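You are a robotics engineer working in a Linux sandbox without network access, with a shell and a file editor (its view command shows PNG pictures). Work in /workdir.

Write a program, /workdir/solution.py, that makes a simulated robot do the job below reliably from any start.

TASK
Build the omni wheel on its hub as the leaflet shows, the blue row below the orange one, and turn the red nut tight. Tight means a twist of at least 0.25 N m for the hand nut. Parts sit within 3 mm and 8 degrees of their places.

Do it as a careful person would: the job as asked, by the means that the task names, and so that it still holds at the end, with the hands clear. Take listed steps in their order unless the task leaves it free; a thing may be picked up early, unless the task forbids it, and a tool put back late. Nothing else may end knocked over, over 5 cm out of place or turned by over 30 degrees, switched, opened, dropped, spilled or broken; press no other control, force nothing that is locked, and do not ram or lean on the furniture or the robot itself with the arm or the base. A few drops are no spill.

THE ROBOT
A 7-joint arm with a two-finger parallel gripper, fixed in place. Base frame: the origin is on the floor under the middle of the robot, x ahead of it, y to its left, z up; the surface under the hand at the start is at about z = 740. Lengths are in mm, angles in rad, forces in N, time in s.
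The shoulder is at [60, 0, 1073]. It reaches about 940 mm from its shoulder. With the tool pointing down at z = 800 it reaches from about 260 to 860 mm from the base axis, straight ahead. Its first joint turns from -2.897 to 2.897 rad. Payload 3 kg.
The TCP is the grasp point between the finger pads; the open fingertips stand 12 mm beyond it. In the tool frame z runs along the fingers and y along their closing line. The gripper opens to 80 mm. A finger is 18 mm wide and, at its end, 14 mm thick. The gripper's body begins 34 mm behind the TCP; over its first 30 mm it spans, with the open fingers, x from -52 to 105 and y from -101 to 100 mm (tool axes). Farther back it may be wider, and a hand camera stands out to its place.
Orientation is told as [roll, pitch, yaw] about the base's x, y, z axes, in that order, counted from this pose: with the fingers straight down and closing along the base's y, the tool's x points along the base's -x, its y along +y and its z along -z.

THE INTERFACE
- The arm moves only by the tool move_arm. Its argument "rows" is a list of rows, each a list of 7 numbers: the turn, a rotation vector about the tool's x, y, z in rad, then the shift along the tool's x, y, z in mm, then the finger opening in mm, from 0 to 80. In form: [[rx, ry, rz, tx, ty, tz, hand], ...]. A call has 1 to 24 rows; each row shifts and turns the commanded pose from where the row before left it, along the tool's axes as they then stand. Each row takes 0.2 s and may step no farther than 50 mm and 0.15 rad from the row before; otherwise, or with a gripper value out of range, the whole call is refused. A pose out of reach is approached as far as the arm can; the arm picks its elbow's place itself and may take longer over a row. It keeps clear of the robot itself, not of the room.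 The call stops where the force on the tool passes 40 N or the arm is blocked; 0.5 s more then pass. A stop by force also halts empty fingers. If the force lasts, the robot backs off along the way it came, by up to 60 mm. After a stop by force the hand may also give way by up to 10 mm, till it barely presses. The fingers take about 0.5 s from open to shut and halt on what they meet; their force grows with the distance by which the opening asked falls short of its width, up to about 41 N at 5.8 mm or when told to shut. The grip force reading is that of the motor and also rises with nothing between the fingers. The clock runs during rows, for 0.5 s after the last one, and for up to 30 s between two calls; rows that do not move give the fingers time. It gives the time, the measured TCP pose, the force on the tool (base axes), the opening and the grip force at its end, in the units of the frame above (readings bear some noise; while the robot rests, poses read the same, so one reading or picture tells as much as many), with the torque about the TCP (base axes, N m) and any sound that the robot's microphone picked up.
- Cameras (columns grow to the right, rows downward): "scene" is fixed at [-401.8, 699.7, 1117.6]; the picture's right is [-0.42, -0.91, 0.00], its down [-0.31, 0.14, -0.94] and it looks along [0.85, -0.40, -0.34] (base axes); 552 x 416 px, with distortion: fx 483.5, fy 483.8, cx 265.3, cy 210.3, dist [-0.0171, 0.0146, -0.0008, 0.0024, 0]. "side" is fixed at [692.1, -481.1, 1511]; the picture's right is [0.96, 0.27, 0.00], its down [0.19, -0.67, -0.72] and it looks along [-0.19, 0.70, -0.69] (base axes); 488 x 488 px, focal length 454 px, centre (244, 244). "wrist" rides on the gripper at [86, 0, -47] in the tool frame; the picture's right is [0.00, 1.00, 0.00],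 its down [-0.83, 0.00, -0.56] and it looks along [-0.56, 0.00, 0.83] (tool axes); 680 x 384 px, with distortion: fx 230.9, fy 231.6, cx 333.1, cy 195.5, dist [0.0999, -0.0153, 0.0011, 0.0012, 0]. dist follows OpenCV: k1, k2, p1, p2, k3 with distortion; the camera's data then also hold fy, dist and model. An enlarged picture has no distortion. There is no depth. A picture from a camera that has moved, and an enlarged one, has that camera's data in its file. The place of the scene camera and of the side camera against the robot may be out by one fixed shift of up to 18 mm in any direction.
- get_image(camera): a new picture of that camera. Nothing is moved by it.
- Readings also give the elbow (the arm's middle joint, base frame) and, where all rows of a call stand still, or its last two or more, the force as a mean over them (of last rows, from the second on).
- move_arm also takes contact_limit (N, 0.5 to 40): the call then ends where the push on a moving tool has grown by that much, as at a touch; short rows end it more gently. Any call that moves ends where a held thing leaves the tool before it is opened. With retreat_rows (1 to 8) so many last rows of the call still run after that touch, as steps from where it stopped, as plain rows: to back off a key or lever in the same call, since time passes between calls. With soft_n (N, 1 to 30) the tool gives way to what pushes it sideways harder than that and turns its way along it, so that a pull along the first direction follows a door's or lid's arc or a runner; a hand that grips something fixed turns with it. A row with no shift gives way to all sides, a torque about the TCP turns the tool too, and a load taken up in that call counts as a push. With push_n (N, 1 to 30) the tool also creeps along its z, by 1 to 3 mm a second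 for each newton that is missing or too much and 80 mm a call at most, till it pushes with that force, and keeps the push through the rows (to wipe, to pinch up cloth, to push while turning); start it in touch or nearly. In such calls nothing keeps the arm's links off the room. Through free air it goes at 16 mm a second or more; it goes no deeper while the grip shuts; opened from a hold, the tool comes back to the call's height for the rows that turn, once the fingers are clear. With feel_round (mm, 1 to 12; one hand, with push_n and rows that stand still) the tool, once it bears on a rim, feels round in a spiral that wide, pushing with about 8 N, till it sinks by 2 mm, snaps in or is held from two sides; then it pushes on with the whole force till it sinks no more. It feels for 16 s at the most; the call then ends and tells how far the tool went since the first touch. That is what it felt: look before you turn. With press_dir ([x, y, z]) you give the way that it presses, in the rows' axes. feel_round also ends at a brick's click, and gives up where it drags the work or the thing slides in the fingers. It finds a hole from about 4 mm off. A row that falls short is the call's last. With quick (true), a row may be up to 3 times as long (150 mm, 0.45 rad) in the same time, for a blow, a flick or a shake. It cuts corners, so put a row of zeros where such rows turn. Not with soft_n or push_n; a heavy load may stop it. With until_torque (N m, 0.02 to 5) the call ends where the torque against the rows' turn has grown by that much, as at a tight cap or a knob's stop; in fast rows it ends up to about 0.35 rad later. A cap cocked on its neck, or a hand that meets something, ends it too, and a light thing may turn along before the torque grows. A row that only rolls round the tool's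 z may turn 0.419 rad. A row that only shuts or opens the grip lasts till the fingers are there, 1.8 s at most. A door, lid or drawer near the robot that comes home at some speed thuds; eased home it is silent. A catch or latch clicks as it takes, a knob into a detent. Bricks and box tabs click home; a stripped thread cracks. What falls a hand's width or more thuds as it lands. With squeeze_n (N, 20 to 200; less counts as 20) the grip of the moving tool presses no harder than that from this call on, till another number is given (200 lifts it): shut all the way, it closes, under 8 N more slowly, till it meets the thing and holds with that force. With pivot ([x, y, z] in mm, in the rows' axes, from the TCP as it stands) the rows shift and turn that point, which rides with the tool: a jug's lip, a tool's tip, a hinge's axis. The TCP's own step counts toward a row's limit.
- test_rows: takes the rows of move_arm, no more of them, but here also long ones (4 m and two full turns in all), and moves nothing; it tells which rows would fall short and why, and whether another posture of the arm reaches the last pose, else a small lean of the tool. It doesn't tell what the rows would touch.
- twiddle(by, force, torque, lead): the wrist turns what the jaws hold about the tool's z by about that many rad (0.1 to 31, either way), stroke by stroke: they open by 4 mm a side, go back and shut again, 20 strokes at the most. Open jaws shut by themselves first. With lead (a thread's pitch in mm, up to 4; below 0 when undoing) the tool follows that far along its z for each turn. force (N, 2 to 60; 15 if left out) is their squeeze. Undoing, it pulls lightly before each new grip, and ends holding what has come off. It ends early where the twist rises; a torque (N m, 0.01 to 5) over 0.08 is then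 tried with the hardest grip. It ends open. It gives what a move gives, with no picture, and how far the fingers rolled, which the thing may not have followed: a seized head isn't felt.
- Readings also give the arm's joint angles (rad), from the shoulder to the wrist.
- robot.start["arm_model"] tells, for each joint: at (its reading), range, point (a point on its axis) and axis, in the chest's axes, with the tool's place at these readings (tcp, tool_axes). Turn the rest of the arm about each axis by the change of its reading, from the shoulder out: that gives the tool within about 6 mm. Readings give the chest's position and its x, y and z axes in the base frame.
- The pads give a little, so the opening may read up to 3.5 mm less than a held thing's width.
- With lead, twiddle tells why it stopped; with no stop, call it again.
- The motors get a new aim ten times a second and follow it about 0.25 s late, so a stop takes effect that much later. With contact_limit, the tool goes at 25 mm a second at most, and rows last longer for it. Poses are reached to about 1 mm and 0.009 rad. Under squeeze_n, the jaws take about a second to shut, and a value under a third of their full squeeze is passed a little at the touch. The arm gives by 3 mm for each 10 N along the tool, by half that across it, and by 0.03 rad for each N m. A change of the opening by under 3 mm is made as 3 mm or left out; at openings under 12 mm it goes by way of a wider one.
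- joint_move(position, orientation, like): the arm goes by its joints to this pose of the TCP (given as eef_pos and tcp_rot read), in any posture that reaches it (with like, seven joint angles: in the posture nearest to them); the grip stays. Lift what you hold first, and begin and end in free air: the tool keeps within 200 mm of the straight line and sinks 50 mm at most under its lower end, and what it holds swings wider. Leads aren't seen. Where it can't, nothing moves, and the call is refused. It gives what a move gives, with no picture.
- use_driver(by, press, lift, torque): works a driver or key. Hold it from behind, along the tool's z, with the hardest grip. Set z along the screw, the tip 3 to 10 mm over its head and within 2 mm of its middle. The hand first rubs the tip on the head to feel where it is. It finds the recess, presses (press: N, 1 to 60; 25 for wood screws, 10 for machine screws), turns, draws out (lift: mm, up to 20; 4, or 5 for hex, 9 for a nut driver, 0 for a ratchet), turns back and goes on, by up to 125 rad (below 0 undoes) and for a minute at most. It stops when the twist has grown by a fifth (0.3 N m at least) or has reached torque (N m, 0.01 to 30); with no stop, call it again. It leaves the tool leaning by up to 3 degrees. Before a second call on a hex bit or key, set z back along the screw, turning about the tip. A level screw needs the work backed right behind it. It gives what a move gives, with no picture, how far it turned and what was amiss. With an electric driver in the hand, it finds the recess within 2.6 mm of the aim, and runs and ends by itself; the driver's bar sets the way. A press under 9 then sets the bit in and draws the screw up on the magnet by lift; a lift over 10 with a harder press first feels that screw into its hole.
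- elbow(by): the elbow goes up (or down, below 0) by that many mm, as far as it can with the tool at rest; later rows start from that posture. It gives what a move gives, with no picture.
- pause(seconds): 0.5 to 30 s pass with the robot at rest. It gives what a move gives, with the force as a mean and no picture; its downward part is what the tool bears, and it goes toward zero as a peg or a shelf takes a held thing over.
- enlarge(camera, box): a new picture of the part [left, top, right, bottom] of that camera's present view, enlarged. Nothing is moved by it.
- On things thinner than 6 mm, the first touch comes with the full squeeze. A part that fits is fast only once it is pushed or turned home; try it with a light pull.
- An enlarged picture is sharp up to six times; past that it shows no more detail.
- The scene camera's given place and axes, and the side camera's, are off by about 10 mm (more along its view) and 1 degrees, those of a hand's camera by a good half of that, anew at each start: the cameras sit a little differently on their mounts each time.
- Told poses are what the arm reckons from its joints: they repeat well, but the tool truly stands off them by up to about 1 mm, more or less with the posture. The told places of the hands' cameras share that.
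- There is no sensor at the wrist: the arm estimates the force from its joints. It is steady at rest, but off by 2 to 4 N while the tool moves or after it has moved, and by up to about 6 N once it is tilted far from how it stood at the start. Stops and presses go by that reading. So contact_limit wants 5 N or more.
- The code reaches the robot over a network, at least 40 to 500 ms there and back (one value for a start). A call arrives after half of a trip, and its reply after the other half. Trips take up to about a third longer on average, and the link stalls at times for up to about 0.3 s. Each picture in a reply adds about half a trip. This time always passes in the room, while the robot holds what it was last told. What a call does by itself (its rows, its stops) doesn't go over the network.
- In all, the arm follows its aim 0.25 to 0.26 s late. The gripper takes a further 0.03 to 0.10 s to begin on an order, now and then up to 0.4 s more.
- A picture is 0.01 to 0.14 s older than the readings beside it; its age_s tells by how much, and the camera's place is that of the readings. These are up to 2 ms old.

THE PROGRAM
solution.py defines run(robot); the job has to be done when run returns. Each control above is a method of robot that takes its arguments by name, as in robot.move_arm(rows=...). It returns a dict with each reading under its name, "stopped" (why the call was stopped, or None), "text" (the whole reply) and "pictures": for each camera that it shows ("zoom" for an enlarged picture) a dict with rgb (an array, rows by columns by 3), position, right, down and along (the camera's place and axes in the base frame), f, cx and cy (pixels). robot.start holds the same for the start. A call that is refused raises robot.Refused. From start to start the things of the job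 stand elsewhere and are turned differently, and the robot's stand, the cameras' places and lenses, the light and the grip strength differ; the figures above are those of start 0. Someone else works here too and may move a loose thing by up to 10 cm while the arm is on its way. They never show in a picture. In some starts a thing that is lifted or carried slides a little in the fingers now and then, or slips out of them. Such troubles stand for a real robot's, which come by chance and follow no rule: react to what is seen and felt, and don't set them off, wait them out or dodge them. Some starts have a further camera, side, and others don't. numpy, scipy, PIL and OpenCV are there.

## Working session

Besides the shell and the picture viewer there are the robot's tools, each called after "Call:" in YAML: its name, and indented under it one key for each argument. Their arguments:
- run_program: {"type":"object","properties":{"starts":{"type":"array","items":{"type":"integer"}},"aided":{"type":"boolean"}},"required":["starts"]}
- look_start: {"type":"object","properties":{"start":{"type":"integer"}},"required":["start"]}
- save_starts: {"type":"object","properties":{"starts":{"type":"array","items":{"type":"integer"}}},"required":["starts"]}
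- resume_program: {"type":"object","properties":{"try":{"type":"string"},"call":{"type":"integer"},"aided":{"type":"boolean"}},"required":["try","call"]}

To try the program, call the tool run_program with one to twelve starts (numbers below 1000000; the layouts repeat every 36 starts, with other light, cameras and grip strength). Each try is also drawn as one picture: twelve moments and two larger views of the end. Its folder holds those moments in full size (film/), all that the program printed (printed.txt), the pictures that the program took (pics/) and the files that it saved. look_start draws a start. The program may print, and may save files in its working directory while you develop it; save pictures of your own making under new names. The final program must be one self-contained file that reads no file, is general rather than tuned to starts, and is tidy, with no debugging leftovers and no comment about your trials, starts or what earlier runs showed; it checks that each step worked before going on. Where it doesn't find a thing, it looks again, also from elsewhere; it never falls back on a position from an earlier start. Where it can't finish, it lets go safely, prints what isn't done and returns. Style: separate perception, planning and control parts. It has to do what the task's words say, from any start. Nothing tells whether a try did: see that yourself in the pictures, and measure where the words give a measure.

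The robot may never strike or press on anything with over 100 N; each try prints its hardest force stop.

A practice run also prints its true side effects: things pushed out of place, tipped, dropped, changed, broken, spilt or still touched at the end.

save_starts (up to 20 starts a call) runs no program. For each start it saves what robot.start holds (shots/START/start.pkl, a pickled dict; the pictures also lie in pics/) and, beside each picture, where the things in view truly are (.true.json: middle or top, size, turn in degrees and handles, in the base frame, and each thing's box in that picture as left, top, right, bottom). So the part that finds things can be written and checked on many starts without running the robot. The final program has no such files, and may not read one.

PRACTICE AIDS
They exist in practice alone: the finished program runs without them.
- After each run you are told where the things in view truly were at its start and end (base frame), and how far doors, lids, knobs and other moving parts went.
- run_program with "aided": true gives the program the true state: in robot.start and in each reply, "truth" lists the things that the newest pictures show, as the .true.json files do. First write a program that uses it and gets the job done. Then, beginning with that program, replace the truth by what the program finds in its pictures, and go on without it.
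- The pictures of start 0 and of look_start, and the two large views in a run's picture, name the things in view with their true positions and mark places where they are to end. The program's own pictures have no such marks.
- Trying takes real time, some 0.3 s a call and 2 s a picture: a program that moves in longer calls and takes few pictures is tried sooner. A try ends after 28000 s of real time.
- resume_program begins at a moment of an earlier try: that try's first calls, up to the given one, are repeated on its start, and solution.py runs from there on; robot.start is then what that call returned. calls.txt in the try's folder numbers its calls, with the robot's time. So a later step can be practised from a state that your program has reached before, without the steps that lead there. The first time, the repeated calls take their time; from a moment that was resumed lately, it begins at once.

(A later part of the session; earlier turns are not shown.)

```bash
cd /workdir && cat dev/src/3_planning.py
```

```text
# ======================================================================================
# Planning: where the hand can be, how it grasps and places, and the ways in between
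# ======================================================================================

APPROACH = 45.0     # how far behind a grasp the hand stops for a last look
ROLLER_GAP = 20.0   # what the finger gap reads on a roller
EYE = 86.0, 0.0, -47.0  # about where the camera is, in the tool's frame


def box_skin(low, high, spacing):
    axes = [np.linspace(a, b, int(np.ceil((b - a) / spacing)) + 1) for a, b in zip(low, high)]
    grid = np.stack(np.meshgrid(*axes), -1).reshape(-1, 3)
    return grid[(np.isclose(grid, low) | np.isclose(grid, high)).any(1)]


@functools.lru_cache(maxsize=None)
def finger_skin(opening):
    return np.vstack([box_skin(low, high, 3.5 if high[2] > 0 else 6.0)
                      for low, high in finger_boxes(opening)])


HAND_SKIN = np.vstack([box_skin((-22, -102, -50), (22, 102, -34), 8),      # palm
                       box_skin((-32, -102, -105), (32, 102, -50), 16),
                       box_skin((55, -25, -80), (105, 25, -34), 10),       # camera
                       box_skin((-52, -30, -105), (-32, 30, -34), 12),
                       box_skin((-45, -45, -150), (90, 45, -105), 25)])


@dataclass
class Posture:
    """The arm behind a pose of the tool, with its elbow up."""
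    stretch: float      # from the shoulder to the wrist
    bend: float         # of the wrist
    twist: float        # of the last joint, from the middle of its range
    spine: np.ndarray   # points along the wrist and the forearm

    @classmethod
    def behind(cls, tool):
        x, y, z = tool.R.T
        flange = tool.p - WRIST_BACK * z - SHOULDER
        outward = unit(flange * [1, 1, 0])
        side = unit(outward - (outward @ z) * z)
        wrist = flange - WRIST_OFFSET * side
        stretch = np.linalg.norm(wrist)
        cosine = (UPPER_ARM ** 2 + stretch ** 2 - FOREARM ** 2) / (2 * UPPER_ARM * stretch)
        rise = np.arctan2(wrist[2], wrist @ outward) + np.arccos(np.clip(cosine, -1, 1))
        elbow = UPPER_ARM * (np.cos(rise) * outward + np.sin(rise) * UP)
        bend = (np.arctan2((wrist - elbow) @ outward, elbow[2] - wrist[2]) - 0.21
                - np.arctan2(z @ outward, -z[2]))
        spine = np.vstack([flange + 60 * z, flange, np.linspace(wrist, elbow, 9)]) + SHOULDER
        return cls(stretch, bend, wrap(np.arctan2(-side @ y, -side @ x) - np.pi / 4), spine)

    @property
    def strain(self):
        """0 where the arm is at ease, 1 at a limit, and infinite past it."""
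        ease = min((718 - self.stretch) / 25, (self.stretch - 170) / 50,
                   (2.78 - abs(self.twist)) / 0.4, (self.bend + 0.62) / 0.2)
        straight = 0.3 * float(ramp(self.bend, 0.3, 0.0))   # a straight wrist may flip over
        return max(straight, 1 - ease) if ease >= 0 else np.inf


def strain(tool):
    return Posture.behind(tool).strain


class Room:
    """What the hand must keep clear of."""

    def __init__(self, scene, without=None, extra=()):
        things = [scene.rack, scene.base, scene.hub, *scene.loose, *scene.mounted]
        self.solids = solids_of(thing for thing in things if thing is not without) + list(extra)
        self.solids += [scene.leaflet] * (scene.leaflet is not None)
        self.lows = np.reshape([solid.low for solid in self.solids], (-1, 3))
        self.highs = np.reshape([solid.high for solid in self.solids], (-1, 3))
        self.table = scene.table

    def clearance(self, points, enough):
        """The points' least distance from all but the table, or enough if it is more."""
        low, high = points.min(0) - enough, points.max(0) + enough
        least = enough
        for i in np.flatnonzero(((self.lows < high) & (self.highs > low)).all(1)):
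            near = ((points > self.lows[i] - enough) & (points < self.highs[i] + enough)).all(1)
            if near.any():
                least = min(least, self.solids[i].distance(points[near]))
        return least

    def hides(self, eye, point):
        """From 0 to 1, how much is in the way of a look from eye at a small thing round the point."""
        line = point + unit(eye - point) * np.arange(25, 160, 8)[:, None]
        return float(ramp(self.clearance(line, 12.0), 12.0, 0.0))

    def slack(self, tool, opening, load=None, enough=3.0):
        """The room to spare round the fingers, the hand, the arm and the load (tool's frame)."""
        fingers, hand = tool.apply(finger_skin(round(opening))), tool.apply(HAND_SKIN)
        if min(fingers[:, 2].min() - 1.2, hand[:, 2].min() - 2.5) < self.table:
            return -1.0
        least = self.clearance(fingers, enough)
        if least > 0:
            least = min(least, self.clearance(hand, enough + 3) - 3,
                        self.clearance(Posture.behind(tool).spine, enough + 70) - 70)
        if load is not None:
            least = min(least, self.clearance(tool.apply(load), enough))
        return least


def wheel_room(scene, height=45.0):
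    """The room that the wheel will take when it is built up to this height over the flange."""
    return Solid(scene.hub.pose.apply(extrude(regular(16, PLATE_RADIUS + 4), 0, height)))


def cheapest_first(options, extra_cost):
    """Yields the options, given as sorted (cost, option), by their cost with extra_cost added."""
    waiting = []
    for order, (cost, option) in enumerate(options):
        while waiting and waiting[0][0] <= cost:
            yield heapq.heappop(waiting)[2]
        total = cost + extra_cost(option)
        if np.isfinite(total):
            heapq.heappush(waiting, (total, order, option))
    while waiting:
        yield heapq.heappop(waiting)[2]


def by_cost(options):
    return sorted(options, key=lambda pair: pair[0])


def tightness(slack):
    return np.inf if slack < 0.4 else 2.0 * (3.0 - min(slack, 3.0)) ** 2


def turning(tool, present):
    """A small cost for the turn that the wrist has to make."""
    return 0.1 * abs(Posture.behind(tool).twist - Posture.behind(present).twist)


# ---- Grasps ----

@dataclass
class Grasp:
    """A way to hold a shape. Only a final grasp can mount it; the others bring it out to one."""
    hand: Pose          # the tool in the shape's frame
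    opening: float      # on the way in
    width: float        # what the fingers close on
    final: bool


def leaning(centre, yaw, pitch=0.0, roll=0.0):
    return Pose(centre, rot("z", yaw) @ rot("x", roll) @ rot("y", pitch) @ FINGERS_DOWN)


def roller_grasps():
    """Across the barrel, or from pin to pin; the angles are counted in degrees."""
    kinds = [(0, skew, (21.6 + 18 * np.sin(abs(skew) * DEG)) / np.cos(skew * DEG))
             for skew in both_ways(0, 10, 20, 30, 45)]
    kinds += [(90, skew, 50.0) for skew in both_ways(0, 8, 16, 22)]
    depths = (6, 0, 0), (3.5, 0, 0.5), (8.5, 0, 2), (6, 4, 2), (6, -4, 2)
    for (turn, skew, width), flip, pitch, roll, (back, aside, depth_cost), spare in itertools.product(
            kinds, (0, 180), both_ways(0, 10, 20, 30, 38, 45), both_ways(0, 8, 15, 22), depths, (12, 5)):
        final = turn == 0 and skew == 0 and abs(pitch) <= 10 and aside == 0
        cost = (0 if final else 8) + abs(pitch) / 8 + abs(roll) / (3 if turn else 7) + depth_cost
        cost += (skew / (9 if turn else 12)) ** 2 + (spare < 10)
        hand = leaning((0, 0, 0), (turn + skew + flip) * DEG, pitch * DEG, roll * DEG)
        yield cost, Grasp(hand.along(x=aside, z=-back), width + spare, width, final)


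def plate_grasps(shape):
    """Across the core, or across the neck of a spoke."""
    for k, pitch in itertools.product(range(6), both_ways(0, 8, 15, 22, 30)):
        yaw, lean = (k + 0.5) * SECTOR, abs(pitch) * DEG
        height = 12 * np.cos(lean) + 9 * np.sin(lean) + (2.5 if shape.height < 10 else 4.0)
        if abs(pitch) <= 22:
            final = abs(pitch) <= 8
            hand = leaning(height * UP, yaw, pitch * DEG)
            yield (0 if final else 8) + abs(pitch) / 4, Grasp(hand, 74.0, CORE_WIDTH, final)
        for flip in (0, np.pi):
            hand = leaning(rot("z", yaw) @ [NECK_RADIUS, 0, height], yaw + flip, pitch * DEG)
            yield 13 + abs(pitch) / 4, Grasp(hand, NECK_WIDTH + 10, NECK_WIDTH, False)


def nut_grasps():
    for k, pitch, spare in itertools.product(range(12), both_ways(0, 10, 20, 30, 40), (14, 6)):
        hand = leaning(6 * UP, (k + 0.5) * np.pi / 6, pitch * DEG).along(z=-9.5 - abs(pitch) / 8)
        cost = (8 if pitch else 0) + abs(pitch) / 6 + (spare < 10)
        yield cost, Grasp(hand, 43.0 + spare, 42.5, pitch == 0)


@functools.lru_cache(maxsize=None)
def grasps_of(shape):
    return by_cost(roller_grasps() if shape is ROLLER else
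                   nut_grasps() if shape is NUT else plate_grasps(shape))


def plan_lift(scene, room, thing):
    """Shifts that bring the thing up: straight, or drawn out from under the wheel. None if caught."""
    cloud, outward = thing.cloud(), unit((thing.pose.p - scene.hub.pose.p) * [1, 1, 0])
    for out in (0, 10, 20, 35, 50):
        shifts = [2 * UP + part * out * outward for part in (0.5, 1) if out]
        shifts += [up * UP + out * outward for up in (15, 30, APPROACH)]
        if room.clearance(np.vstack([cloud + shift for shift in shifts]), 1.0) > -2.5:
            return shifts
    return None


def grasp_cost(room, thing, grasp, lift):
    """What reach and room add to a grasp's cost: on the way in, shut, and lifting."""
    tool = thing.pose @ grasp.hand
    cost, slack = 4 * strain(tool), 3.0
    states = itertools.chain(((tool.along(z=-back), grasp.opening) for back in (0, 12, 28, APPROACH)),
                             ((Pose(tool.p + shift, tool.R), grasp.width) for shift in (0, *lift)))
    for pose, opening in states:
        if np.isinf(cost + tightness(slack)):
            return np.inf
        slack = min(slack, room.slack(pose, opening))
    return max(cost, 4 * strain(tool.along(z=-APPROACH))) + tightness(slack)


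def plan_grasps(scene, thing, present, extra=(), final_only=False):
    """The grasps that the thing can be picked up with, best first."""
    room = Room(scene, thing, extra)
    lift = plan_lift(scene, room, thing)
    options = (pair for pair in grasps_of(thing.shape) if lift and (pair[1].final or not final_only))

    def extra_cost(grasp):
        tool = thing.pose @ grasp.hand
        hidden = room.hides(tool.along(z=-APPROACH).apply(EYE), thing.pose.p)
        return grasp_cost(room, thing, grasp, lift) + turning(tool, present) + 4 * hidden

    return cheapest_first(options, extra_cost)


def is_handy(scene, thing, present, extra=()):
    """Whether the thing can be picked up with a final grasp."""
    return next(plan_grasps(scene, thing, present, extra, final_only=True), None) is not None


# ---- Places ----

def plan_set_downs(scene, held, present, opening):
    """Poses of the tool that lay the held thing (tool's frame) on a free spot of the table."""
    fingers = held.pose.inv().apply(finger_skin(round(opening)))
    in_hand = held.pose.along(z=min(0.0, fingers[:, 2].min() + held.shape.rest - 1.0))
    shape, wheel = held.shape, [wheel_room(scene)]
    room, hull = Room(scene, extra=wheel), ConvexHull(np.array(scene.landmarks)[:, :2])
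    spots = np.mgrid[tuple(slice(a, b, 20.0) for a, b in zip(hull.min_bound, hull.max_bound))]
    options = []
    for spot in spots.reshape(2, -1).T:
        inside = -(hull.equations @ [*spot, 1]).max()
        if inside < 0.6 * shape.radius + 10 or not 330 < flat_distance(spot, SHOULDER) < 720:
            continue
        free = room.clearance(at_height([spot] * 2, scene.table + 4) + [[0, 0, 0], [0, 0, 35]],
                              shape.radius + 50) - shape.radius
        if free > 8 and all(flat_distance(spot, other) > 2.5 * shape.radius for other in scene.taken):
            cost = flat_distance(spot, present.p) / 100 + (50 - free) / 6 + max(0, 80 - inside) / 20
            options += [(cost, Pose.level(*spot, scene.table + shape.rest, yaw))
                        for yaw in np.arange(8) * np.pi / 4]

    def extra_cost(pose):
        tool = pose @ in_hand.inv()
        cost = 4 * max(strain(tool), strain(tool.raised(APPROACH))) + turning(tool, present)
        if np.isfinite(cost):
            cost += tightness(min(room.slack(tool.raised(up), opening) for up in (2, 30)))
        if np.isfinite(cost) and not is_handy(scene, Thing(shape, pose), tool, wheel):
            cost += 10
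        return cost

    return (pose @ in_hand.inv() for pose in cheapest_first(by_cost(options), extra_cost))


def plan_seatings(scene, seat, held, present):
    """Turns of the held roller in its seat: leaning outward lets the palm pass the hub's top."""
    room = Room(scene)

    def extra_cost(turn):
        tool = seat @ turn @ held.pose.inv()
        poses = tool, tool.raised(12), tool.raised(25), tool.along(z=-20), tool.along(z=-APPROACH)
        slack = min(room.slack(pose, ROLLER_GAP + 8) for pose in poses)
        return 4 * strain(tool) + tightness(slack) + turning(tool, present)

    return cheapest_first([(lean / 20, Pose(R=rot("x", lean * DEG) @ rot("z", flip)))
                           for lean in (0, 6, 12, 17, 20, 24, 28) for flip in (0, np.pi)], extra_cost)


def plan_threadings(scene, place, held, present):
    """The poses, one for each way round, in which the held plate or nut goes on the hub."""
    room = Room(scene)
    top = scene.hub.pose.p[2] + SHAFT_LENGTH + 10 - place.p[2]

    def extra_cost(pose):
        tool = (pose @ held.pose.inv()).raised(top)
        return 4 * strain(tool) + turning(tool, present) + tightness(room.slack(tool, 70))

    return cheapest_first([(0, place.turned("z", turn))
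                           for turn in np.arange(0, 2 * np.pi - 0.01, held.shape.period)], extra_cost)


def lowest_over_hub(scene, tool):
    """The pose, raised as far as the palm needs to stay off the hub's top."""
    thread = scene.hub.solids()[1]
    while thread.distance(tool.apply(HAND_SKIN)) < 1.0:
        tool = tool.raised(0.5)
    return tool


# ---- Looks and ways ----

def at_ease(tool):
    """The pose, moved toward or away from the robot till the arm is neither folded nor stretched."""
    outward = unit((tool.p - SHOULDER) * [1, 1, 0])
    for _ in range(40):
        arm = Posture.behind(tool)
        step = -5 if arm.stretch > 705 else 5 if arm.stretch < 215 or arm.bend < -0.5 else 0
        if step == 0:
            break
        tool = Pose(tool.p + step * outward, tool.R)
    return tool


def bearing(point):
    return float(np.arctan2(point[1] - SHOULDER[1], point[0] - SHOULDER[0]))


def looking_at(mount, point, axes, distance):
    """The tool's pose that shows the point a little above the picture's middle, off the fingers."""
    sight = axes @ mount.R @ [0, -np.sin(0.17), np.cos(0.17)]
    return Pose(point - distance * sight - axes @ mount.p, axes)


def plan_looks(scene, mount, point, distance, like):
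    """Poses that show the point from this distance, with the tool turned as nearly as like is."""
    room = Room(scene)
    options = [like.R] + [leaning(point, bearing(point) + turn * np.pi / 4, pitch).R
                          for turn in range(-2, 5) for pitch in (0, 0.4, -0.3)]
    options = by_cost([(np.linalg.norm(to_rotvec(axes @ like.R.T)),
                        looking_at(mount, point, axes, distance)) for axes in options])

    def extra_cost(tool):
        eased = at_ease(tool)
        if np.isinf(strain(eased)) or room.slack(eased, 80, enough=16) <= 15:
            return np.inf
        hidden = room.hides(eased.apply(mount.p), point) * (point[2] < scene.table + FLANGE_HEIGHT - 5)
        return flat_distance(tool.p, eased.p) / 60 + 2 * strain(eased) + 3 * hidden

    return map(at_ease, cheapest_first(options, extra_cost))


def survey_poses(table, bearings):
    """High over the bench and above all that stands on it."""
    return [leaning(SHOULDER * [1, 1, 0] + rot("z", angle) @ [430, 0, table + 410], angle, 0.25)
            for angle in bearings]


def plan_calibration(scene, plates):
    """A plate that stands free, and upright poses over it: high and low, each way round."""
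    room = Room(scene)
    for plate in sorted(plates, key=lambda plate: abs(flat_distance(plate.pose.p, SHOULDER) - 480)
                        - 300 * plate.quality):
        for first, second in ((-0.7, 2.3), (0.0, 3.0), (-1.4, 1.6), (0.0, 1.8), (-1.0, 0.8)):
            poses = [leaning(standing(plate.pose, scene.table + height).p, bearing(plate.pose.p) + turn)
                     for height, turn in ((230, first), (230, second), (70, second), (70, first))]
            if all(strain(pose) < 0.5 and room.slack(pose, 80, enough=25) > 20
                   for pose in poses + [poses[-1].raised(-40)]):
                return plate, poses
    return None, []


def plan_search(scene, near):
    """Points to look at, with the tool's lean for each: all over the table and round the hub."""
    hull, hub = ConvexHull(np.array(scene.landmarks)[:, :2]), standing(scene.hub.pose, scene.table).p
    points = [SHOULDER * [1, 1, 0] + rot("z", angle) @ [radius, 0, scene.table]
              for radius in (330, 560, 790) for angle in np.arange(-1.6, 2.2, 240 / radius)]
    looks = [(p, leaning(p, bearing(p), 0.3)) for p in points
             if (hull.equations @ [p[0], p[1], 1]).max() < 140]
    for yaw in bearing(hub) + np.arange(-2, 4) * SECTOR:
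        looks.append((hub + rot("z", yaw) @ [-50, 0, 0], leaning(hub, yaw, -0.3 if scene.mounted else 0)))
    looks.sort(key=lambda look: flat_distance(look[0], near))
    return [(near, leaning(near, bearing(near), 0.3))] + looks


def between(a, b, step, turn):
    """Poses on the straight way from a to b, no more than step and turn apart; b is the last."""
    vector = to_rotvec(a.R.T @ b.R)
    count = int(max(1, np.ceil(np.linalg.norm(b.p - a.p) / step), np.ceil(np.linalg.norm(vector) / turn)))
    return [Pose(a.p + (b.p - a.p) * t, a.R @ from_rotvec(vector * t))
            for t in np.arange(1, count + 1) / count]


def sweep(a, b):
    """Waypoints from a to b that keep the arm at ease and the last joint within its range."""
    twists = [Posture.behind(pose).twist for pose in (a, b)]
    leans = [Pose(R=rot("z", -bearing(pose.p) - twist) @ pose.R) for pose, twist in zip((a, b), twists)]
    turn = bearing(b.p) + twists[1] - bearing(a.p) - twists[0]
    count = int(max(1, np.ceil(np.linalg.norm(b.p - a.p) / 140), np.ceil(abs(turn) / 0.55)))
    change = to_rotvec(leans[0].R.T @ leans[1].R)
    poses = []
    for t in np.arange(1, count) / count:
        p = a.p + (b.p - a.p) * t
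        yaw = bearing(p) + twists[0] + (twists[1] - twists[0]) * t
        poses.append(at_ease(Pose(p, rot("z", yaw) @ leans[0].R @ from_rotvec(change * t))))
    return poses + [b]


def tool_by_joints(start, angles):
    """The tool's pose at these joint angles, by the model of the arm that the robot tells at the start."""
    model, pose = start["arm_model"], Pose(start["chest position"], np.transpose(start["chest axes"]))
    for angle, at, point, axis in zip(angles, model["at"], model["point"], model["axis"]):
        turn = from_rotvec(unit(np.array(axis)) * (angle - at))
        pose = pose @ Pose(point - turn @ point, turn)
    return pose @ Pose(model["tcp"], np.transpose(model["tool_axes"]))


def plan_unwinding(scene, start, angles, opening, load):
    """Joint angles that lead to the plain posture high over the bench, or None if no way is clear."""
    room, here = Room(scene), tool_by_joints(start, angles)
    twist = np.clip(angles[4] + angles[6], -2.8, 1.3)
    for aside, shoulder, elbow in itertools.product((0, 0.4, -0.4), (-0.3, -0.7), (2.3, 2.0, 2.6)):
        plain = [bearing(here.p) + aside, shoulder, 0, elbow, 0, np.pi - shoulder - elbow, twist]
        path = np.linspace(angles, plain, 31)
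        tools = [tool_by_joints(start, q) for q in path[1:]]
        if all(tool.p[2] > here.p[2] - 30 and room.slack(tool, opening, load, 15.0) > 14 for tool in tools):
            return path[6::6]
    return None


def plan_route(scene, start, goal, opening, load=None):
    """Waypoints from start to goal: up, across as low as is clear, and down. None if all is blocked."""
    room = Room(scene)
    slack = functools.partial(room.slack, opening=opening, load=load, enough=15.0)
    at_ends = min(slack(start), slack(goal), 3.0) - 1.0
    for wanted, height in itertools.product((14.0, 5.0), (0, 75, 105, 135, 170, 220, 280, 350, 420)):
        a, b = (pose if pose.p[2] >= scene.table + height else
                at_ease(pose.raised(scene.table + height - pose.p[2])) for pose in (start, goal))
        across = sweep(a, b)
        crossing = [pose for c, d in zip([a] + across, across) for pose in between(c, d, 20, 0.15)]
        upright_parts = between(start, a, 15, 1) + between(b, goal, 15, 1)
        high_enough = min(a.p[2], b.p[2]) > scene.table + 50
        if high_enough and all(slack(pose) > wanted for pose in crossing) and all(
                slack(pose) > at_ends for pose in upright_parts):
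            return [a] * (a is not start) + across + [goal] * (b is not goal)
    return None
```

```bash
cd /workdir && cat dev/src/5_job.py | sed -n 1,340p
```

```text
# ======================================================================================
# The job
# ======================================================================================

def surround(thing, margin):
    """Points round a thing, to frame a picture of it."""
    return np.vstack([thing.cloud() + margin * offset for offset in np.vstack([np.eye(3), -np.eye(3)])])


class Bench:
    """Finds things on the bench, picks them up and lays them down."""

    def __init__(self, arm):
        self.arm, self.scene = arm, Scene()
        self.held = None    # the thing in the fingers, in the tool's frame
        self.grasp = None
        self.last_place = {}    # by shape: where to begin a search
        self.setbacks = []      # places where a pick came to nothing

    # ---- Getting about ----

    def way_to(self, goal, opening=None):
        """A clear way that the arm can follow, or None."""
        load = self.held and self.held.cloud()
        route = plan_route(self.scene, self.arm.aim, goal, opening or self.arm.gap, load)
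        return route if route and self.arm.can_follow(route) else None

    def go_to_first(self, options, pose_of=lambda option: option, opening_of=lambda option: None):
        """Goes to the pose of the first option that can be reached, and gives that option."""
        if self.arm.is_contorted:
            self.unwind()
        for option in itertools.islice(options, 12):
            route = self.way_to(pose_of(option), opening_of(option))
            if route:
                self.arm.opening = opening_of(option) or self.arm.opening
                self.arm.move(*route)
                return option
        raise Mishap("there is no clear way")

    def unwind(self):
        """Goes back to the plain posture by the joints, after rising as far as that needs."""
        arm, load = self.arm, self.held and self.held.cloud()
        for _ in range(5):
            path = plan_unwinding(self.scene, arm.robot.start, arm.reading["joint angles"], arm.gap, load)
            if path is not None:
                return arm.swing(path)
            higher = arm.aim.raised(45)
            if self.way_to(higher) is None:
                break
            arm.move(higher)

    def go_and_face(self, point, distance, like=None):
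        looks = plan_looks(self.scene, self.arm.camera.mount, point, distance, like or self.arm.aim)
        self.go_to_first(looks, opening_of=lambda _: 80.0)

    def observe(self, point, distance=230.0, like=None):
        """Looks at the point and brings the scene up to date."""
        self.go_and_face(point, distance, like)
        view = self.arm.look()
        update_scene(self.scene, view)
        return view

    # ---- Taking stock ----

    def survey(self):
        """Finds the fixtures and the loose parts, and calibrates the camera on a plate."""
        scene, camera, views = self.scene, self.arm.camera, []
        for bearings in ((-0.7, 0.0, 0.7, 1.4), (1.05, 0.35, -0.35, -1.05)):
            poses = survey_poses(scene.table, bearings)
            for pose in poses[::-1] if bearing(self.arm.aim.p) > 0.35 else poses:
                self.arm.move(*sweep(self.arm.aim, pose))
                views.append(self.arm.look())
            plates = distinct([plate for view in views for colour in COVER
                               for plate in spot_plates(view, scene, colour)], 60)
            if not plates:
                continue
            camera.table_colour = table_colour(views, plates)
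            for view in views:
                view.refresh()
            scene.leaflet = find_leaflet(views, scene.table, 14.0)
            scene.base = spot_base(views, scene)
            if scene.leaflet and scene.base:
                break
        if not (plates and scene.base):
            raise GiveUp("the hub and its plates aren't in sight")
        views += self.calibrate_on(plates)
        for view in views:
            view.refresh()
        scene.leaflet = find_leaflet(views, scene.table, 4.0) or scene.leaflet
        scene.base = spot_base(views, scene) or scene.base
        scene.rack = spot_rack(views, scene)
        self.find_hub()
        for view in views:
            update_scene(scene, view, 750.0)
        for thing in [scene.base, scene.rack, *scene.loose]:
            if thing is not None and (thing.shape is not ROLLER or thing.quality > 0.92):
                scene.landmarks += list(thing.cloud()[::5])

    def calibrate_on(self, plates):
        """Measures the camera's mount and the table's height. Gives the wide views taken for it."""
        arm, scene = self.arm, self.scene
        plate, poses = plan_calibration(scene, plates)
        views, closeups = [], []
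        for pose in poses:
            self.go_to_first([pose])
            if len(views) < 2:
                views.append(arm.look())
                plate = min(spot_plates(views[-1], scene, plate.shape.shade) or [plate],
                            key=lambda rough, near=plate: flat_distance(rough.pose.p, near.pose.p))
            closeups.append((plate, arm.zoom(surround(plate, 20))))
        sightings = sight_plate(closeups) if closeups else []
        if len(sightings) < 4:
            raise Mishap("the camera couldn't be calibrated")
        plate = calibrate(arm.camera, sightings, scene.table)
        if max(np.linalg.norm(thing.pose.p - plate.pose.p) for thing in sightings) > 3:
            raise Mishap("the plate moved while the camera was calibrated on it")
        reach = plate.shape.height + 12
        arm.opening = 28.0
        arm.move(Pose(plate.pose.p + (reach + 14) * UP, arm.aim.R))
        felt = arm.press(8.0)
        table = arm.pose.p[2] - reach
        arm.move(arm.aim.raised(40))
        if not felt or abs(table - scene.table) > 6:
            raise Mishap("the plate wasn't felt where it was seen")
        scene.table = table
        calibrate(arm.camera, sightings, table)
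        return views

    def find_hub(self):
        """Measures the hub from straight above, till two views agree."""
        scene, found = self.scene, []
        for turn in (0.0, 1.2, 0.6, -0.6, 1.8):
            scene.hub = Thing(HUB, scene.base.pose.raised(FLANGE_HEIGHT))
            flange = scene.hub.pose.p
            self.go_and_face(flange, 230, leaning(flange, bearing(flange) + turn, 0.42))
            if not found:
                view = self.arm.look()
                scene.base = spot_base([view], scene) or scene.base
            hub = locate_hub(scene.base, self.arm.zoom(surround(scene.hub, 10)))
            for other in found:
                turned = wrap(other.pose.yaw - hub.pose.yaw, SECTOR)
                if (flat_distance(hub.pose.p, other.pose.p) < 1.5 and abs(turned) < 1.5 * DEG
                        and min(hub.quality, other.quality) > 0.5):
                    hub.pose = Pose.level(*(hub.pose.p + other.pose.p) / 2, hub.pose.yaw + turned / 2)
                    scene.hub, scene.base.pose.p[:2] = hub, hub.pose.p[:2]
                    return update_scene(scene, view)
            found.append(hub)
        raise Mishap("the hub couldn't be measured")

    def lying(self, shape):
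        return [thing for thing in self.scene.loose if thing.shape is shape]

    def search(self, is_done, near):
        """Looks over the table from close by, beginning at near, until is_done says so."""
        for point, like in plan_search(self.scene, near):
            if is_done():
                break
            try:
                self.observe(point, 270.0, like)
            except Mishap:
                self.back_off()
        return is_done()

    # ---- Picking up and laying down ----

    def pick(self, thing):
        """Looks at the thing twice on the way in, grasps and lifts it. Gives False if it is gone."""
        arm, scene, shape = self.arm, self.scene, thing.shape
        self.last_place[shape] = thing.pose.p
        self.setbacks.append(thing.pose.p)
        first = next(plan_grasps(scene, thing, arm.aim), None)
        overview = self.observe(thing.pose.p, like=first and thing.pose @ first.hand)
        if thing not in scene.loose or thing.shape is not shape:
            return False
        for _ in range(3):
            grasp = self.go_to_first(plan_grasps(scene, thing, arm.aim),
                                     lambda g: (thing.pose @ g.hand).along(z=-APPROACH),
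                                     lambda g: g.opening)
            if not self.measure(thing, [overview, arm.zoom(surround(thing, 10))]):
                self.observe(thing.pose.p, 270.0)
                return False
            room = Room(scene, thing)
            lift = plan_lift(scene, room, thing)
            if lift and np.isfinite(grasp_cost(room, thing, grasp, lift)):
                break
        else:
            raise Mishap("there is no room for the fingers")
        tool = thing.pose @ grasp.hand
        arm.settle(tool.along(z=-28))
        if arm.feel(tool) > 2.5:
            raise Mishap("the fingers met something")
        arm.fingers(0)
        scene.loose.remove(thing)
        self.grasp, self.held = grasp, Thing(shape, gripped(thing, grasp, arm.pose))
        self.check_grip()
        arm.move(*(Pose(arm.aim.p + shift, arm.aim.R) for shift in lift), step=16.0)
        self.check_grip()
        self.setbacks.pop()
        return True

    def measure(self, thing, views):
        """Fits the thing to the views. If it isn't there, strikes it out and gives False."""
        scene = self.scene
        views = [facing(view, scene, thing.pose.p) for view in views]
        found = first_good((locate(thing, some, scene) for some in (views, views[-1:])), 0.45)
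        if found.quality < 0.45 or np.linalg.norm(found.pose.p - thing.pose.p) > 12:
            scene.loose.remove(thing)
            return False
        thing.become(found)
        return True

    def check_grip(self):
        least = self.grasp.width - 5 if self.grasp.final else 9.0
        if not least < self.arm.gap < self.grasp.width + (1.5 if self.grasp.final else 8):
            raise Mishap(f"the grip isn't right (gap {self.arm.gap:.1f} mm)")

    def look_at_held(self, also=()):
        """Measures where the thing sits in the fingers. Gives the view, which shows also too."""
        self.check_grip()
        points = self.arm.pose.apply(surround(self.held, 4))
        view = self.arm.zoom(np.vstack([points, *also]))
        found = locate_held(self.held, view)
        if found.quality < 0.35:
            raise Mishap("the part can't be made out in the fingers")
        self.held = replace(found, pose=in_hand(found.shape, found.pose))
        return view

    def carried(self):
        """The held thing in the base frame."""
        return Thing(self.held.shape, self.arm.pose @ self.held.pose)

    def release(self, spare):
        """Opens the fingers by a little, and draws them back along the tool."""
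        arm, thing = self.arm, self.carried()
        arm.fingers(arm.gap + spare)
        self.held = self.grasp = None
        arm.move(arm.aim.along(z=-APPROACH), step=15.0)
        return thing

    def set_down(self):
        """Lays the held thing on a free spot, and looks where it has come to lie."""
        arm, scene = self.arm, self.scene
        for _ in range(3):
            tool = self.go_to_first(plan_set_downs(scene, self.held, arm.aim, arm.gap + 12),
                                    lambda pose: pose.raised(35))
            self.check_grip()
            short = arm.feel(tool.raised(0.5), 10.0)
            self.check_grip()
            if short < 7:
                break
            scene.taken.append((tool @ self.held.pose).p)
            arm.move(tool.raised(50))
        thing = self.release(12.0)
        self.last_place[thing.shape] = thing.pose.p
        scene.loose.append(replace(thing, quality=0.9, view=None))
        self.observe(thing.pose.p)

    def back_off(self):
        """After a mishap: lets go of nothing, but gets the hand up into free air."""
        arm = self.arm
        if self.held:
            arm.fingers(0)
        if self.held and arm.gap < 8:
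            self.last_place[self.held.shape] = standing(arm.pose, self.scene.table).p
            self.held = self.grasp = None
        rise = self.scene.table + 130 - arm.aim.p[2]
        if rise > 0:
            clear = arm.aim.raised(25) if self.held else arm.aim.along(z=-25)
            arm.follow([clear, at_ease(clear.raised(max(0, rise - 25)))], 15.0)

    def recover(self):
        """Gets the hand clear and empty, and looks again where the mishap was."""
        place = standing(self.arm.pose, self.scene.table).p
        for _ in range(3):
            try:
                self.back_off()
                if self.held:
                    self.grasp = replace(self.grasp, width=self.arm.gap, final=False)
                    self.set_down()
                return self.observe(place, 270.0)
            except Mishap as mishap:
                print(f"Trying again: {mishap}.")
        if self.held:
            raise GiveUp("there is nowhere to lay the part down")

    def promising(self, shape):
        """The things of this shape that haven't failed twice, the nearest to the hub first."""
        hub = self.scene.hub.pose.p
        return sorted((thing for thing in self.lying(shape) if sum(
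            flat_distance(thing.pose.p, place) < 20 for place in self.setbacks) < 2),
            key=lambda thing: flat_distance(thing.pose.p, hub))

    def fetch(self, shape):
        """Gets a thing of this shape into a final grasp, by way of a free spot if need be."""
        scene = self.scene
        for _ in range(6):
            near = self.last_place.get(shape, scene.base.pose.p)
            if not self.search(lambda: self.promising(shape), near):
                self.setbacks.clear()
            things = self.promising(shape)
            if not things:
                raise GiveUp("the part can't be found")
            if self.pick(next((t for t in things if is_handy(scene, t, self.arm.aim)), things[0])):
                if self.grasp.final:
                    return
                self.set_down()
        raise Mishap("the part can't be got into the right grip")

    def let_go(self):
        """Ends with the hand empty, if it can be emptied safely, and clear of everything."""
        for step in [self.recover] * bool(self.held) + [self.back_off]:
            with contextlib.suppress(GiveUp, Mishap, self.arm.robot.Refused):
                step()


def gripped(thing, grasp, tool):
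    """The thing in the tool's frame once the jaws have shut, which centres it between them."""
    planned, found = grasp.hand.inv(), tool.inv() @ thing.pose
    return in_hand(thing.shape, Pose([found.p[0], planned.p[1], found.p[2]], planned.R))


def in_hand(shape, pose):
    """The pose in the tool's frame; a roller, being round, is taken to have its top toward the hand."""
    return upright(pose, -UP) if shape is ROLLER else pose


class Assembly:
    """Puts the parts on the hub."""

    def __init__(self, bench):
        self.bench, self.arm, self.scene = bench, bench.arm, bench.scene
        self.plates = []    # those on the hub, from the lowest up
        self.row = {}       # the rollers in the top carrier, by slot
        self.unsure = False  # whether the row has to be looked at before work on it goes on

    def retry(self, step, *arguments, tries=8):
        for _ in range(tries):
            try:
```

```bash
cd /workdir && cat dev/src/5_job.py | sed -n 341,660p; cat dev/src/4_control.py
```

```text
                return step(*arguments)
            except Mishap as mishap:
                print(f"Trying again: {mishap}.")
                self.bench.recover()
        raise GiveUp("it went wrong too often")

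    def take_stock(self):
        bench, scene = self.bench, self.scene
        for attempt in range(3, 0, -1):
            try:
                bench.survey()
                break
            except Mishap as mishap:
                if attempt == 1:
                    raise
                print(f"Trying again: {mishap}.")
                bench.back_off()
        for plate in [thing for thing in scene.loose if thing.shape.radius > 50]:
            if plate.range > 300:
                bench.observe(plate.pose.p)

    def has_all_parts(self):
        return len(self.bench.lying(ROLLER)) >= 12 and all(
            self.bench.lying(shape) for shape in (NUT, *CARRIER.values(), *COVER.values()))

    def clear_hub(self):
        """Moves away what the wheel would be in the way of. The nearest rollers go first anyway."""
        scene, hub = self.scene, self.scene.hub.pose.p
        for _ in range(10):
            self.bench.search(self.has_all_parts, standing(scene.hub.pose, scene.table).p)
            near = sorted((thing for thing in scene.loose if thing.shape is not CARRIER["blue"]
                           and flat_distance(thing.pose.p, hub) < 170 + thing.shape.radius),
                          key=lambda thing: flat_distance(thing.pose.p, hub))
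            early = [thing for thing in near if thing.shape is ROLLER][:5]
            for covered in near:
                wheel = wheel_room(scene, 23.0 if covered in early else 45.0)
                if not is_handy(scene, covered, self.arm.aim, [wheel]) and any(
                        plan_grasps(scene, covered, self.arm.aim)):
                    break
            else:
                return
            if self.bench.pick(covered):
                self.bench.set_down()

    # ---- Plates ----

    def stack_top(self):
        """The pose of the hub at the height where the next part lies."""
        heights = [plate.shape.height for plate in self.plates]
        return self.scene.hub.pose.raised(sum(heights) + ROW_GAP * (len(heights) > 1))

    def place_for(self, shape):
        """A plate's pose on the hub. A cover must lie as its carrier does, to pass the rollers."""
        top = self.stack_top()
        yaw = top.yaw - shape.hole_phase
        if shape in COVER.values():
            yaw += wrap(self.plates[-1].pose.yaw - yaw, SECTOR)
        return Pose.level(*top.p, yaw)

    def hover(self, place):
        """Brings the held part just over the hub's top. Gives its pose on the hub and that height."""
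        bench = self.bench
        bench.look_at_held()
        rise = self.scene.hub.pose.p[2] + SHAFT_LENGTH + 6 - place.p[2]
        place = bench.go_to_first(plan_threadings(self.scene, place, bench.held, self.arm.aim),
                                  lambda pose: (pose @ bench.held.pose.inv()).raised(rise + 14))
        bench.look_at_held()
        self.arm.settle((place @ bench.held.pose.inv()).raised(rise))
        return place

    def thread(self, shape, rim, depth=None):
        """Lets a plate or the nut down the hub, past the rim at this height over the flange.

        It goes down to depth below the rim, or as far as the hand can follow. Gives its place.
        """
        bench, arm, flange = self.bench, self.arm, self.scene.hub.pose.p[2]
        bench.fetch(shape)
        place = self.hover(self.place_for(shape))
        for _ in range(2):
            over = standing(place, flange + rim + 5) @ bench.held.pose.inv()
            goal = place if depth is None else standing(place, flange + rim - depth)
            tool = lowest_over_hub(self.scene, goal @ bench.held.pose.inv())
            if arm.feel(over, 12.0) < 3:
                arm.settle(over, leeway=0.25)
                arm.feel(tool, 12.0)
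            bench.check_grip()
            if arm.pose.p[2] > tool.p[2] + 3:
                arm.feel_round(2.5, 10.0)
                bench.check_grip()
            if arm.pose.p[2] < tool.p[2] + 3:
                bench.release(9.0)
                return place
            arm.move(standing(arm.aim, flange + SHAFT_LENGTH + 35), step=10.0)
            place = self.hover(place)
        raise Mishap("the part doesn't go down the hub")

    def sight_on_hub(self, shape, place):
        """The part as it sits on the hub, or None; and its views, from aslant and from above."""
        scene, top, views = self.scene, self.stack_top().p, []
        room = Thing(shape, place)
        frame = np.vstack([surround(room, 20), room.cloud() + 25 * UP])
        scene.mounted.append(room)
        try:
            for turn, pitch in ((1.2, 0.0), (0.3, 0.42)):
                self.bench.go_and_face(top, 200.0, leaning(top, bearing(top) + turn, pitch))
                views.append(self.arm.zoom(frame))
        finally:
            scene.mounted.remove(room)
        rollers = solids_of(self.row.values()) if shape in CARRIER.values() else []
        found = locate_on_hub(shape, place, [view.without(rollers) for view in views], scene)
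        return found if found.quality > 0.4 and found.pose.p[2] > place.p[2] - 4 else None, views

    def see_home(self, shape, place):
        """Like sight_on_hub, but presses a plate down that has stuck on the hexagon."""
        for force in (10.0, 25.0, None):
            plate, views = self.sight_on_hub(shape, place)
            if (plate is None or is_home(plate, place) or not force
                    or plate.pose.p[2] > self.scene.hub.pose.p[2] + HEX_LENGTH - 3):
                return plate, views
            self.press_home(Thing(shape, place), force)

    def mount_plate(self, shape):
        """Puts the plate on the hub, unless it has fallen onto it, and sees it home."""
        place = self.place_for(shape)
        plate = None if self.bench.lying(shape) else self.see_home(shape, place)[0]
        if plate is None:
            place = self.thread(shape, HEX_LENGTH)
            plate = self.see_home(shape, place)[0]
        if plate is None:
            raise Mishap("the plate isn't on the hub")
        if not is_home(plate, place):
            self.scene.loose.append(plate)
            raise Mishap("the plate is caught on the hub")
        plate.pose = Pose.level(*plate.pose.p, plate.pose.yaw)
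        self.scene.mounted.append(plate)
        self.plates.append(plate)
        self.row = {}

    def press_home(self, plate, force):
        """Pushes on the plate's core with the fingertips, one on each side of the hub."""
        arm, top = self.arm, plate.pose.p + plate.shape.height * UP
        tool = lowest_over_hub(self.scene, leaning(top + 11 * UP, bearing(top) + np.pi / 4))
        self.bench.go_to_first([standing(tool, self.scene.hub.pose.p[2] + SHAFT_LENGTH + 25)],
                               opening_of=lambda _: 35.0)
        arm.feel(tool, force)
        arm.move(tool.raised(APPROACH))

    # ---- Rollers ----

    def bare_carrier(self, view, roller=None):
        """The view without what stands on the top carrier."""
        return view.without(self.scene.hub.solids()[:2] + solids_of([*self.row.values(), roller]))

    def remeasure(self, view):
        """Follows the top carrier, which has some play on the hub."""
        carrier = self.plates[-1]
        found = fit_pose(carrier.shape, carrier.pose, [view], (1, 1, 0.5, 0.002, 0.002, 0.04))
        if found.quality < 0.45:
            raise Mishap("the carrier has moved")
        carrier.pose = found.pose

    def lower_roller(self, slot, shift):
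        """Lowers the held roller, shifted along its axle, into its slots. Gives whether it is in."""
        bench, arm, carrier = self.bench, self.arm, self.plates[-1]
        seat = roller_seat(carrier, slot)
        turn = bench.go_to_first(plan_seatings(self.scene, seat, bench.held, arm.aim),
                                 lambda turn: (seat @ turn @ bench.held.pose.inv()).raised(25))
        frame = surround(Thing(ROLLER, seat), 22)
        view = bench.look_at_held([frame])
        self.remeasure(self.bare_carrier(view, bench.carried()))
        seat = roller_seat(carrier, slot)
        tool = seat.along(x=shift) @ turn @ bench.held.pose.inv()
        arm.settle(tool.raised(14))
        arm.settle(tool.raised(6.5), leeway=0.3)
        arm.feel(tool.raised(1.5), 15.0)
        bench.check_grip()
        if not is_pushed_down(carrier, seat.p, self.bare_carrier(arm.zoom(frame), bench.carried())):
            return True
        arm.move(arm.aim.raised(25), step=10.0)
        return False

    def mount_roller(self, slot):
        bench, scene = self.bench, self.scene
        bench.fetch(ROLLER)
        bench.look_at_held()
        if not any(self.lower_roller(slot, shift) for shift in (0.0, 1.0, -1.0, 0.0)):
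            raise Mishap("the roller doesn't go into its slots")
        roller = bench.release(8.0)
        view = self.bare_carrier(self.arm.zoom(surround(roller, 22)), roller)
        self.remeasure(view)
        if not holds_pins(self.plates[-1], slot, view):
            raise Mishap("the roller isn't in its slots")
        roller.pose = roller_seat(self.plates[-1], slot)
        self.row[slot] = roller
        scene.mounted.append(roller)

    def check_row(self):
        """Sees the carrier home, and which of its seats hold a roller. Gives the views."""
        scene, carrier = self.scene, self.plates[-1]
        place = standing(carrier.pose, self.stack_top().p[2] - carrier.shape.height)
        found, views = self.see_home(carrier.shape, place)
        if found is None or not is_home(found, place):
            raise Mishap("the carrier doesn't lie in its place")
        carrier.pose = Pose.level(*found.pose.p, found.pose.yaw)
        del scene.mounted[scene.mounted.index(carrier) + 1:]
        self.row = {slot: Thing(ROLLER, roller_seat(carrier, slot)) for slot in range(6)
                    if is_seated(carrier, slot, views[-1])}
        scene.mounted += self.row.values()
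        return views

    def inspect_row(self):
        """Takes off the wheel any roller that isn't known to be seated."""
        for _ in range(4):
            views = self.check_row()[::-1]
            free = [roller_seat(self.plates[-1], slot) for slot in range(6) if slot not in self.row]
            strays = spot_strays(views, self.scene, self.stack_top().p[2], free)
            known = [thing for thing in self.bench.lying(ROLLER) if any(
                np.linalg.norm(thing.pose.p - other.pose.p) < 20 for other in [*strays, *self.row.values()])]
            self.scene.loose[:] = [thing for thing in self.scene.loose if thing not in known] + strays
            on_top = [thing for thing in strays if thing.pose.p[2] > self.scene.hub.pose.p[2] - 8]
            if not on_top:
                return
            if self.bench.pick(max(on_top, key=lambda thing: thing.pose.p[2])):
                self.bench.set_down()
        raise Mishap("a roller lies amiss on the wheel")

    def fill_row(self):
        if self.unsure:
            self.inspect_row()
        self.unsure = True
        for slot in range(6):
            if slot not in self.row:
                self.mount_roller(slot)
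        self.inspect_row()
        if len(self.row) < 6:
            raise Mishap("a roller has left its slots")

    def mount_row(self):
        self.unsure = False
        self.retry(self.fill_row, tries=12)

    # ---- The nut ----

    def straddle_nut(self, nut):
        """Puts the open fingers round the nut, each between two of its lobes. Gives that pose."""
        top = self.stack_top().p + (NUT.height + 0.5) * UP
        yaw = bearing(top) + np.pi / 4
        tool = leaning(top, yaw + wrap(nut.pose.yaw + NUT.period / 2 - yaw, NUT.period))
        self.bench.go_to_first([tool.raised(APPROACH)], opening_of=lambda _: 62.0)
        if self.arm.feel(tool) > 2.5:
            raise Mishap("the fingers met something")
        self.arm.settle(tool, leeway=0.4)
        return tool

    def run_down(self, nut):
        """Spins the nut till it bears on the wheel."""
        arm, tool = self.arm, self.straddle_nut(nut)
        for _ in range(3):
            if arm.spin(4.2 * np.pi, 0.3):
                break
            arm.settle(leaning(tool.p, arm.aim.yaw + np.pi), leeway=0.5)
        arm.move(arm.aim.raised(APPROACH), step=15.0)

    def tighten(self, nut):
        """Turns the nut with the full grip to twice the twist asked for. Gives whether it got there."""
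        arm = self.arm
        self.straddle_nut(nut)
        arm.fingers(0)
        tight = any(arm.twist(0.23, 2 * TIGHT) for _ in range(4))
        arm.fingers(62.0)
        arm.move(arm.aim.raised(APPROACH), step=15.0)
        return tight

    def see_nut(self):
        nut = self.sight_on_hub(NUT, self.stack_top())[0]
        if nut is None:
            raise Mishap("the nut isn't on the hub")
        return nut

    def mount_nut(self):
        if self.bench.lying(NUT) or self.sight_on_hub(NUT, self.stack_top())[0] is None:
            self.thread(NUT, SHAFT_LENGTH, depth=12.5)
        self.run_down(self.see_nut())
        nut = self.see_nut()
        if nut.pose.p[2] > self.stack_top().p[2] + 2.0:
            raise Mishap("the nut isn't down on the wheel")
        if not self.tighten(nut):
            raise Mishap("the nut doesn't get tight")

    def steps(self):
        def plate(shape):
            return lambda: self.retry(self.mount_plate, shape)

        return [("finding the parts", self.take_stock),
                ("making room round the hub", lambda: self.retry(self.clear_hub)),
                ("the blue carrier", plate(CARRIER["blue"])),
                ("the blue row's rollers", self.mount_row),
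                ("the blue cover", plate(COVER["blue"])),
                ("the orange carrier", plate(CARRIER["orange"])),
                ("the orange row's rollers", self.mount_row),
                ("the orange cover", plate(COVER["orange"])),
                ("the red nut", lambda: self.retry(self.mount_nut))]


def run(robot):
    bench = Bench(Arm(robot))
    steps = Assembly(bench).steps()
    for done, (name, step) in enumerate(steps):
        try:
            step()
        except (GiveUp, Mishap, robot.Refused) as reason:
            print(f"Stopped at {name}: {reason}.")
            print("Not done: " + ", ".join(name for name, _ in steps[done:]) + ".")
            break
    else:
        print("The wheel is built and its nut is tight.")
    bench.let_go()


# ======================================================================================
# Control: the arm, the fingers and the camera
# ======================================================================================

class Mishap(Exception):
    """A step went wrong in a way that another try may mend."""


class GiveUp(Exception):
    """The job can't be finished."""


class Arm:
    """Moves the tool to poses in the base frame, keeping count of the pose last commanded."""

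    def __init__(self, robot):
        self.robot, self.reading = robot, robot.start
        self.aim, self.opening = self.pose, 80.0
        self.camera = Camera(robot.start["pictures"]["wrist"], self.pose)

    @property
    def pose(self):
        turn = Rotation.from_euler("xyz", self.reading["tcp_rot"]).as_matrix()
        return Pose(self.reading["eef_pos"], turn @ FINGERS_DOWN)

    @property
    def gap(self):
        return float(self.reading["finger_gap"])

    @property
    def is_contorted(self):
        """Whether the wrist or the shoulder has flipped over, which costs the arm much of its reach."""
        _, _, upper_arm, _, forearm, wrist, _ = self.reading["joint angles"]
        return abs(upper_arm) > 2.0 or (abs(forearm) > 1.6 and wrist < 0)

    def _rows(self, poses):
        steps = [a.inv() @ b for a, b in zip([self.aim] + poses, poses)]
        return [[*map(float, to_rotvec(step.R)), *map(float, step.p), self.opening] for step in steps]

    def _track(self, aim):
        """Takes the pose that was read for the commanded one, where they differ by more than noise."""
        pose = self.pose
        off = np.abs(pose.p - aim.p) > 0.75
        askew = np.linalg.norm(to_rotvec(pose.R @ aim.R.T)) > 0.011
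        self.aim = Pose(np.where(off, pose.p, aim.p), pose.R if askew else aim.R)

    def can_follow(self, waypoints):
        try:
            return "fall short" not in self.robot.test_rows(rows=self._rows(waypoints))["text"]
        except self.robot.Refused:
            return False

    def follow(self, waypoints, step=48.0, **options):
        """Goes through the waypoints in straight lines. Gives whether it got to the last."""
        poses = [pose for a, b in zip([self.aim] + waypoints, waypoints)
                 for pose in between(a, b, step, 0.145)] + waypoints[-1:]
        for first in range(0, len(poses), 24):
            batch = poses[first:first + 24]
            self.reading = self.robot.move_arm(rows=self._rows(batch), **options)
            if self.reading["stopped"] or np.linalg.norm(self.pose.p - batch[-1].p) > 12:
                self.aim = self.pose
                return False
            self.aim = batch[-1]
        self._track(self.aim)
        return True

    def move(self, *waypoints, step=48.0):
        """A move through free air."""
        if not self.follow(list(waypoints), step):
            raise Mishap(f"a move was cut short ({self.reading['stopped']})")

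    def settle(self, pose, leeway=0.7):
        """A short move, repeated for what is left of it while the tool ends off the pose."""
        for _ in range(3):
            self.move(pose, step=15.0)
            self.aim = self.pose
            if flat_distance(self.aim.p, pose.p) < leeway:
                break

    def swing(self, path):
        """Goes through these joint angles, as far as the robot agrees to."""
        with contextlib.suppress(self.robot.Refused):
            for angles in path:
                pose = tool_by_joints(self.robot.start, angles)
                turn = Rotation.from_matrix(pose.R @ FINGERS_DOWN.T).as_euler("xyz")
                self.reading = self.robot.joint_move(position=pose.p.tolist(), orientation=turn.tolist(),
                                                     like=angles.tolist())
        self.aim = self.pose

    def feel(self, pose, force=8.0):
        """A slow move that ends at a touch. Gives how far from the pose it ended."""
        self.follow([pose], 5.0, contact_limit=force)
        return float(np.linalg.norm(self.pose.p - pose.p))

    def press(self, force):
        """Creeps along the tool till it pushes with this force. Gives whether it came to rest."""
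        for _ in range(5):
            before = self.pose.p
            self.reading = self.robot.move_arm(rows=self._rows([self.aim] * 10), push_n=force)
            self.aim = self.pose
            if np.linalg.norm(self.pose.p - before) < 0.25:
                return True
        return False

    def feel_round(self, width, force):
        """Feels round on a rim for the way in, and pushes on till the tool sinks no more."""
        self.reading = self.robot.move_arm(rows=self._rows([self.aim] * 10), push_n=force,
                                           feel_round=width)
        self.aim = self.pose

    def fingers(self, opening):
        self.opening = float(np.clip(opening, 0, 80))
        self.reading = self.robot.move_arm(rows=self._rows([self.aim] * 2))

    def spin(self, turn, torque):
        """Turns what is between the fingers, stroke by stroke. Gives whether the twist rose."""
        self.reading = self.robot.twiddle(by=turn, torque=torque, lead=0.01)
        self.aim, self.opening = self.pose, self.gap
        return bool(self.reading["stopped"])

    def twist(self, turn, torque):
        """One slow stroke about the tool's z. Gives whether the twist rose to the torque."""
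        stroke = between(self.aim, self.aim.turned("z", turn), 1.0, turn / 23)
        self.follow(stroke, until_torque=torque)
        return "torque" in (self.reading["stopped"] or "")

    def look(self):
        return View(self.camera, self.robot.get_image(camera="wrist")["pictures"]["wrist"], self.gap)

    def zoom(self, points):
        """An enlarged picture of the points."""
        box = self.camera.box_around(self.pose, points)
        if box is None:
            return self.look()
        picture = self.robot.enlarge(camera="wrist", box=box)["pictures"]["zoom"]
        return View(self.camera, picture, self.gap)
```

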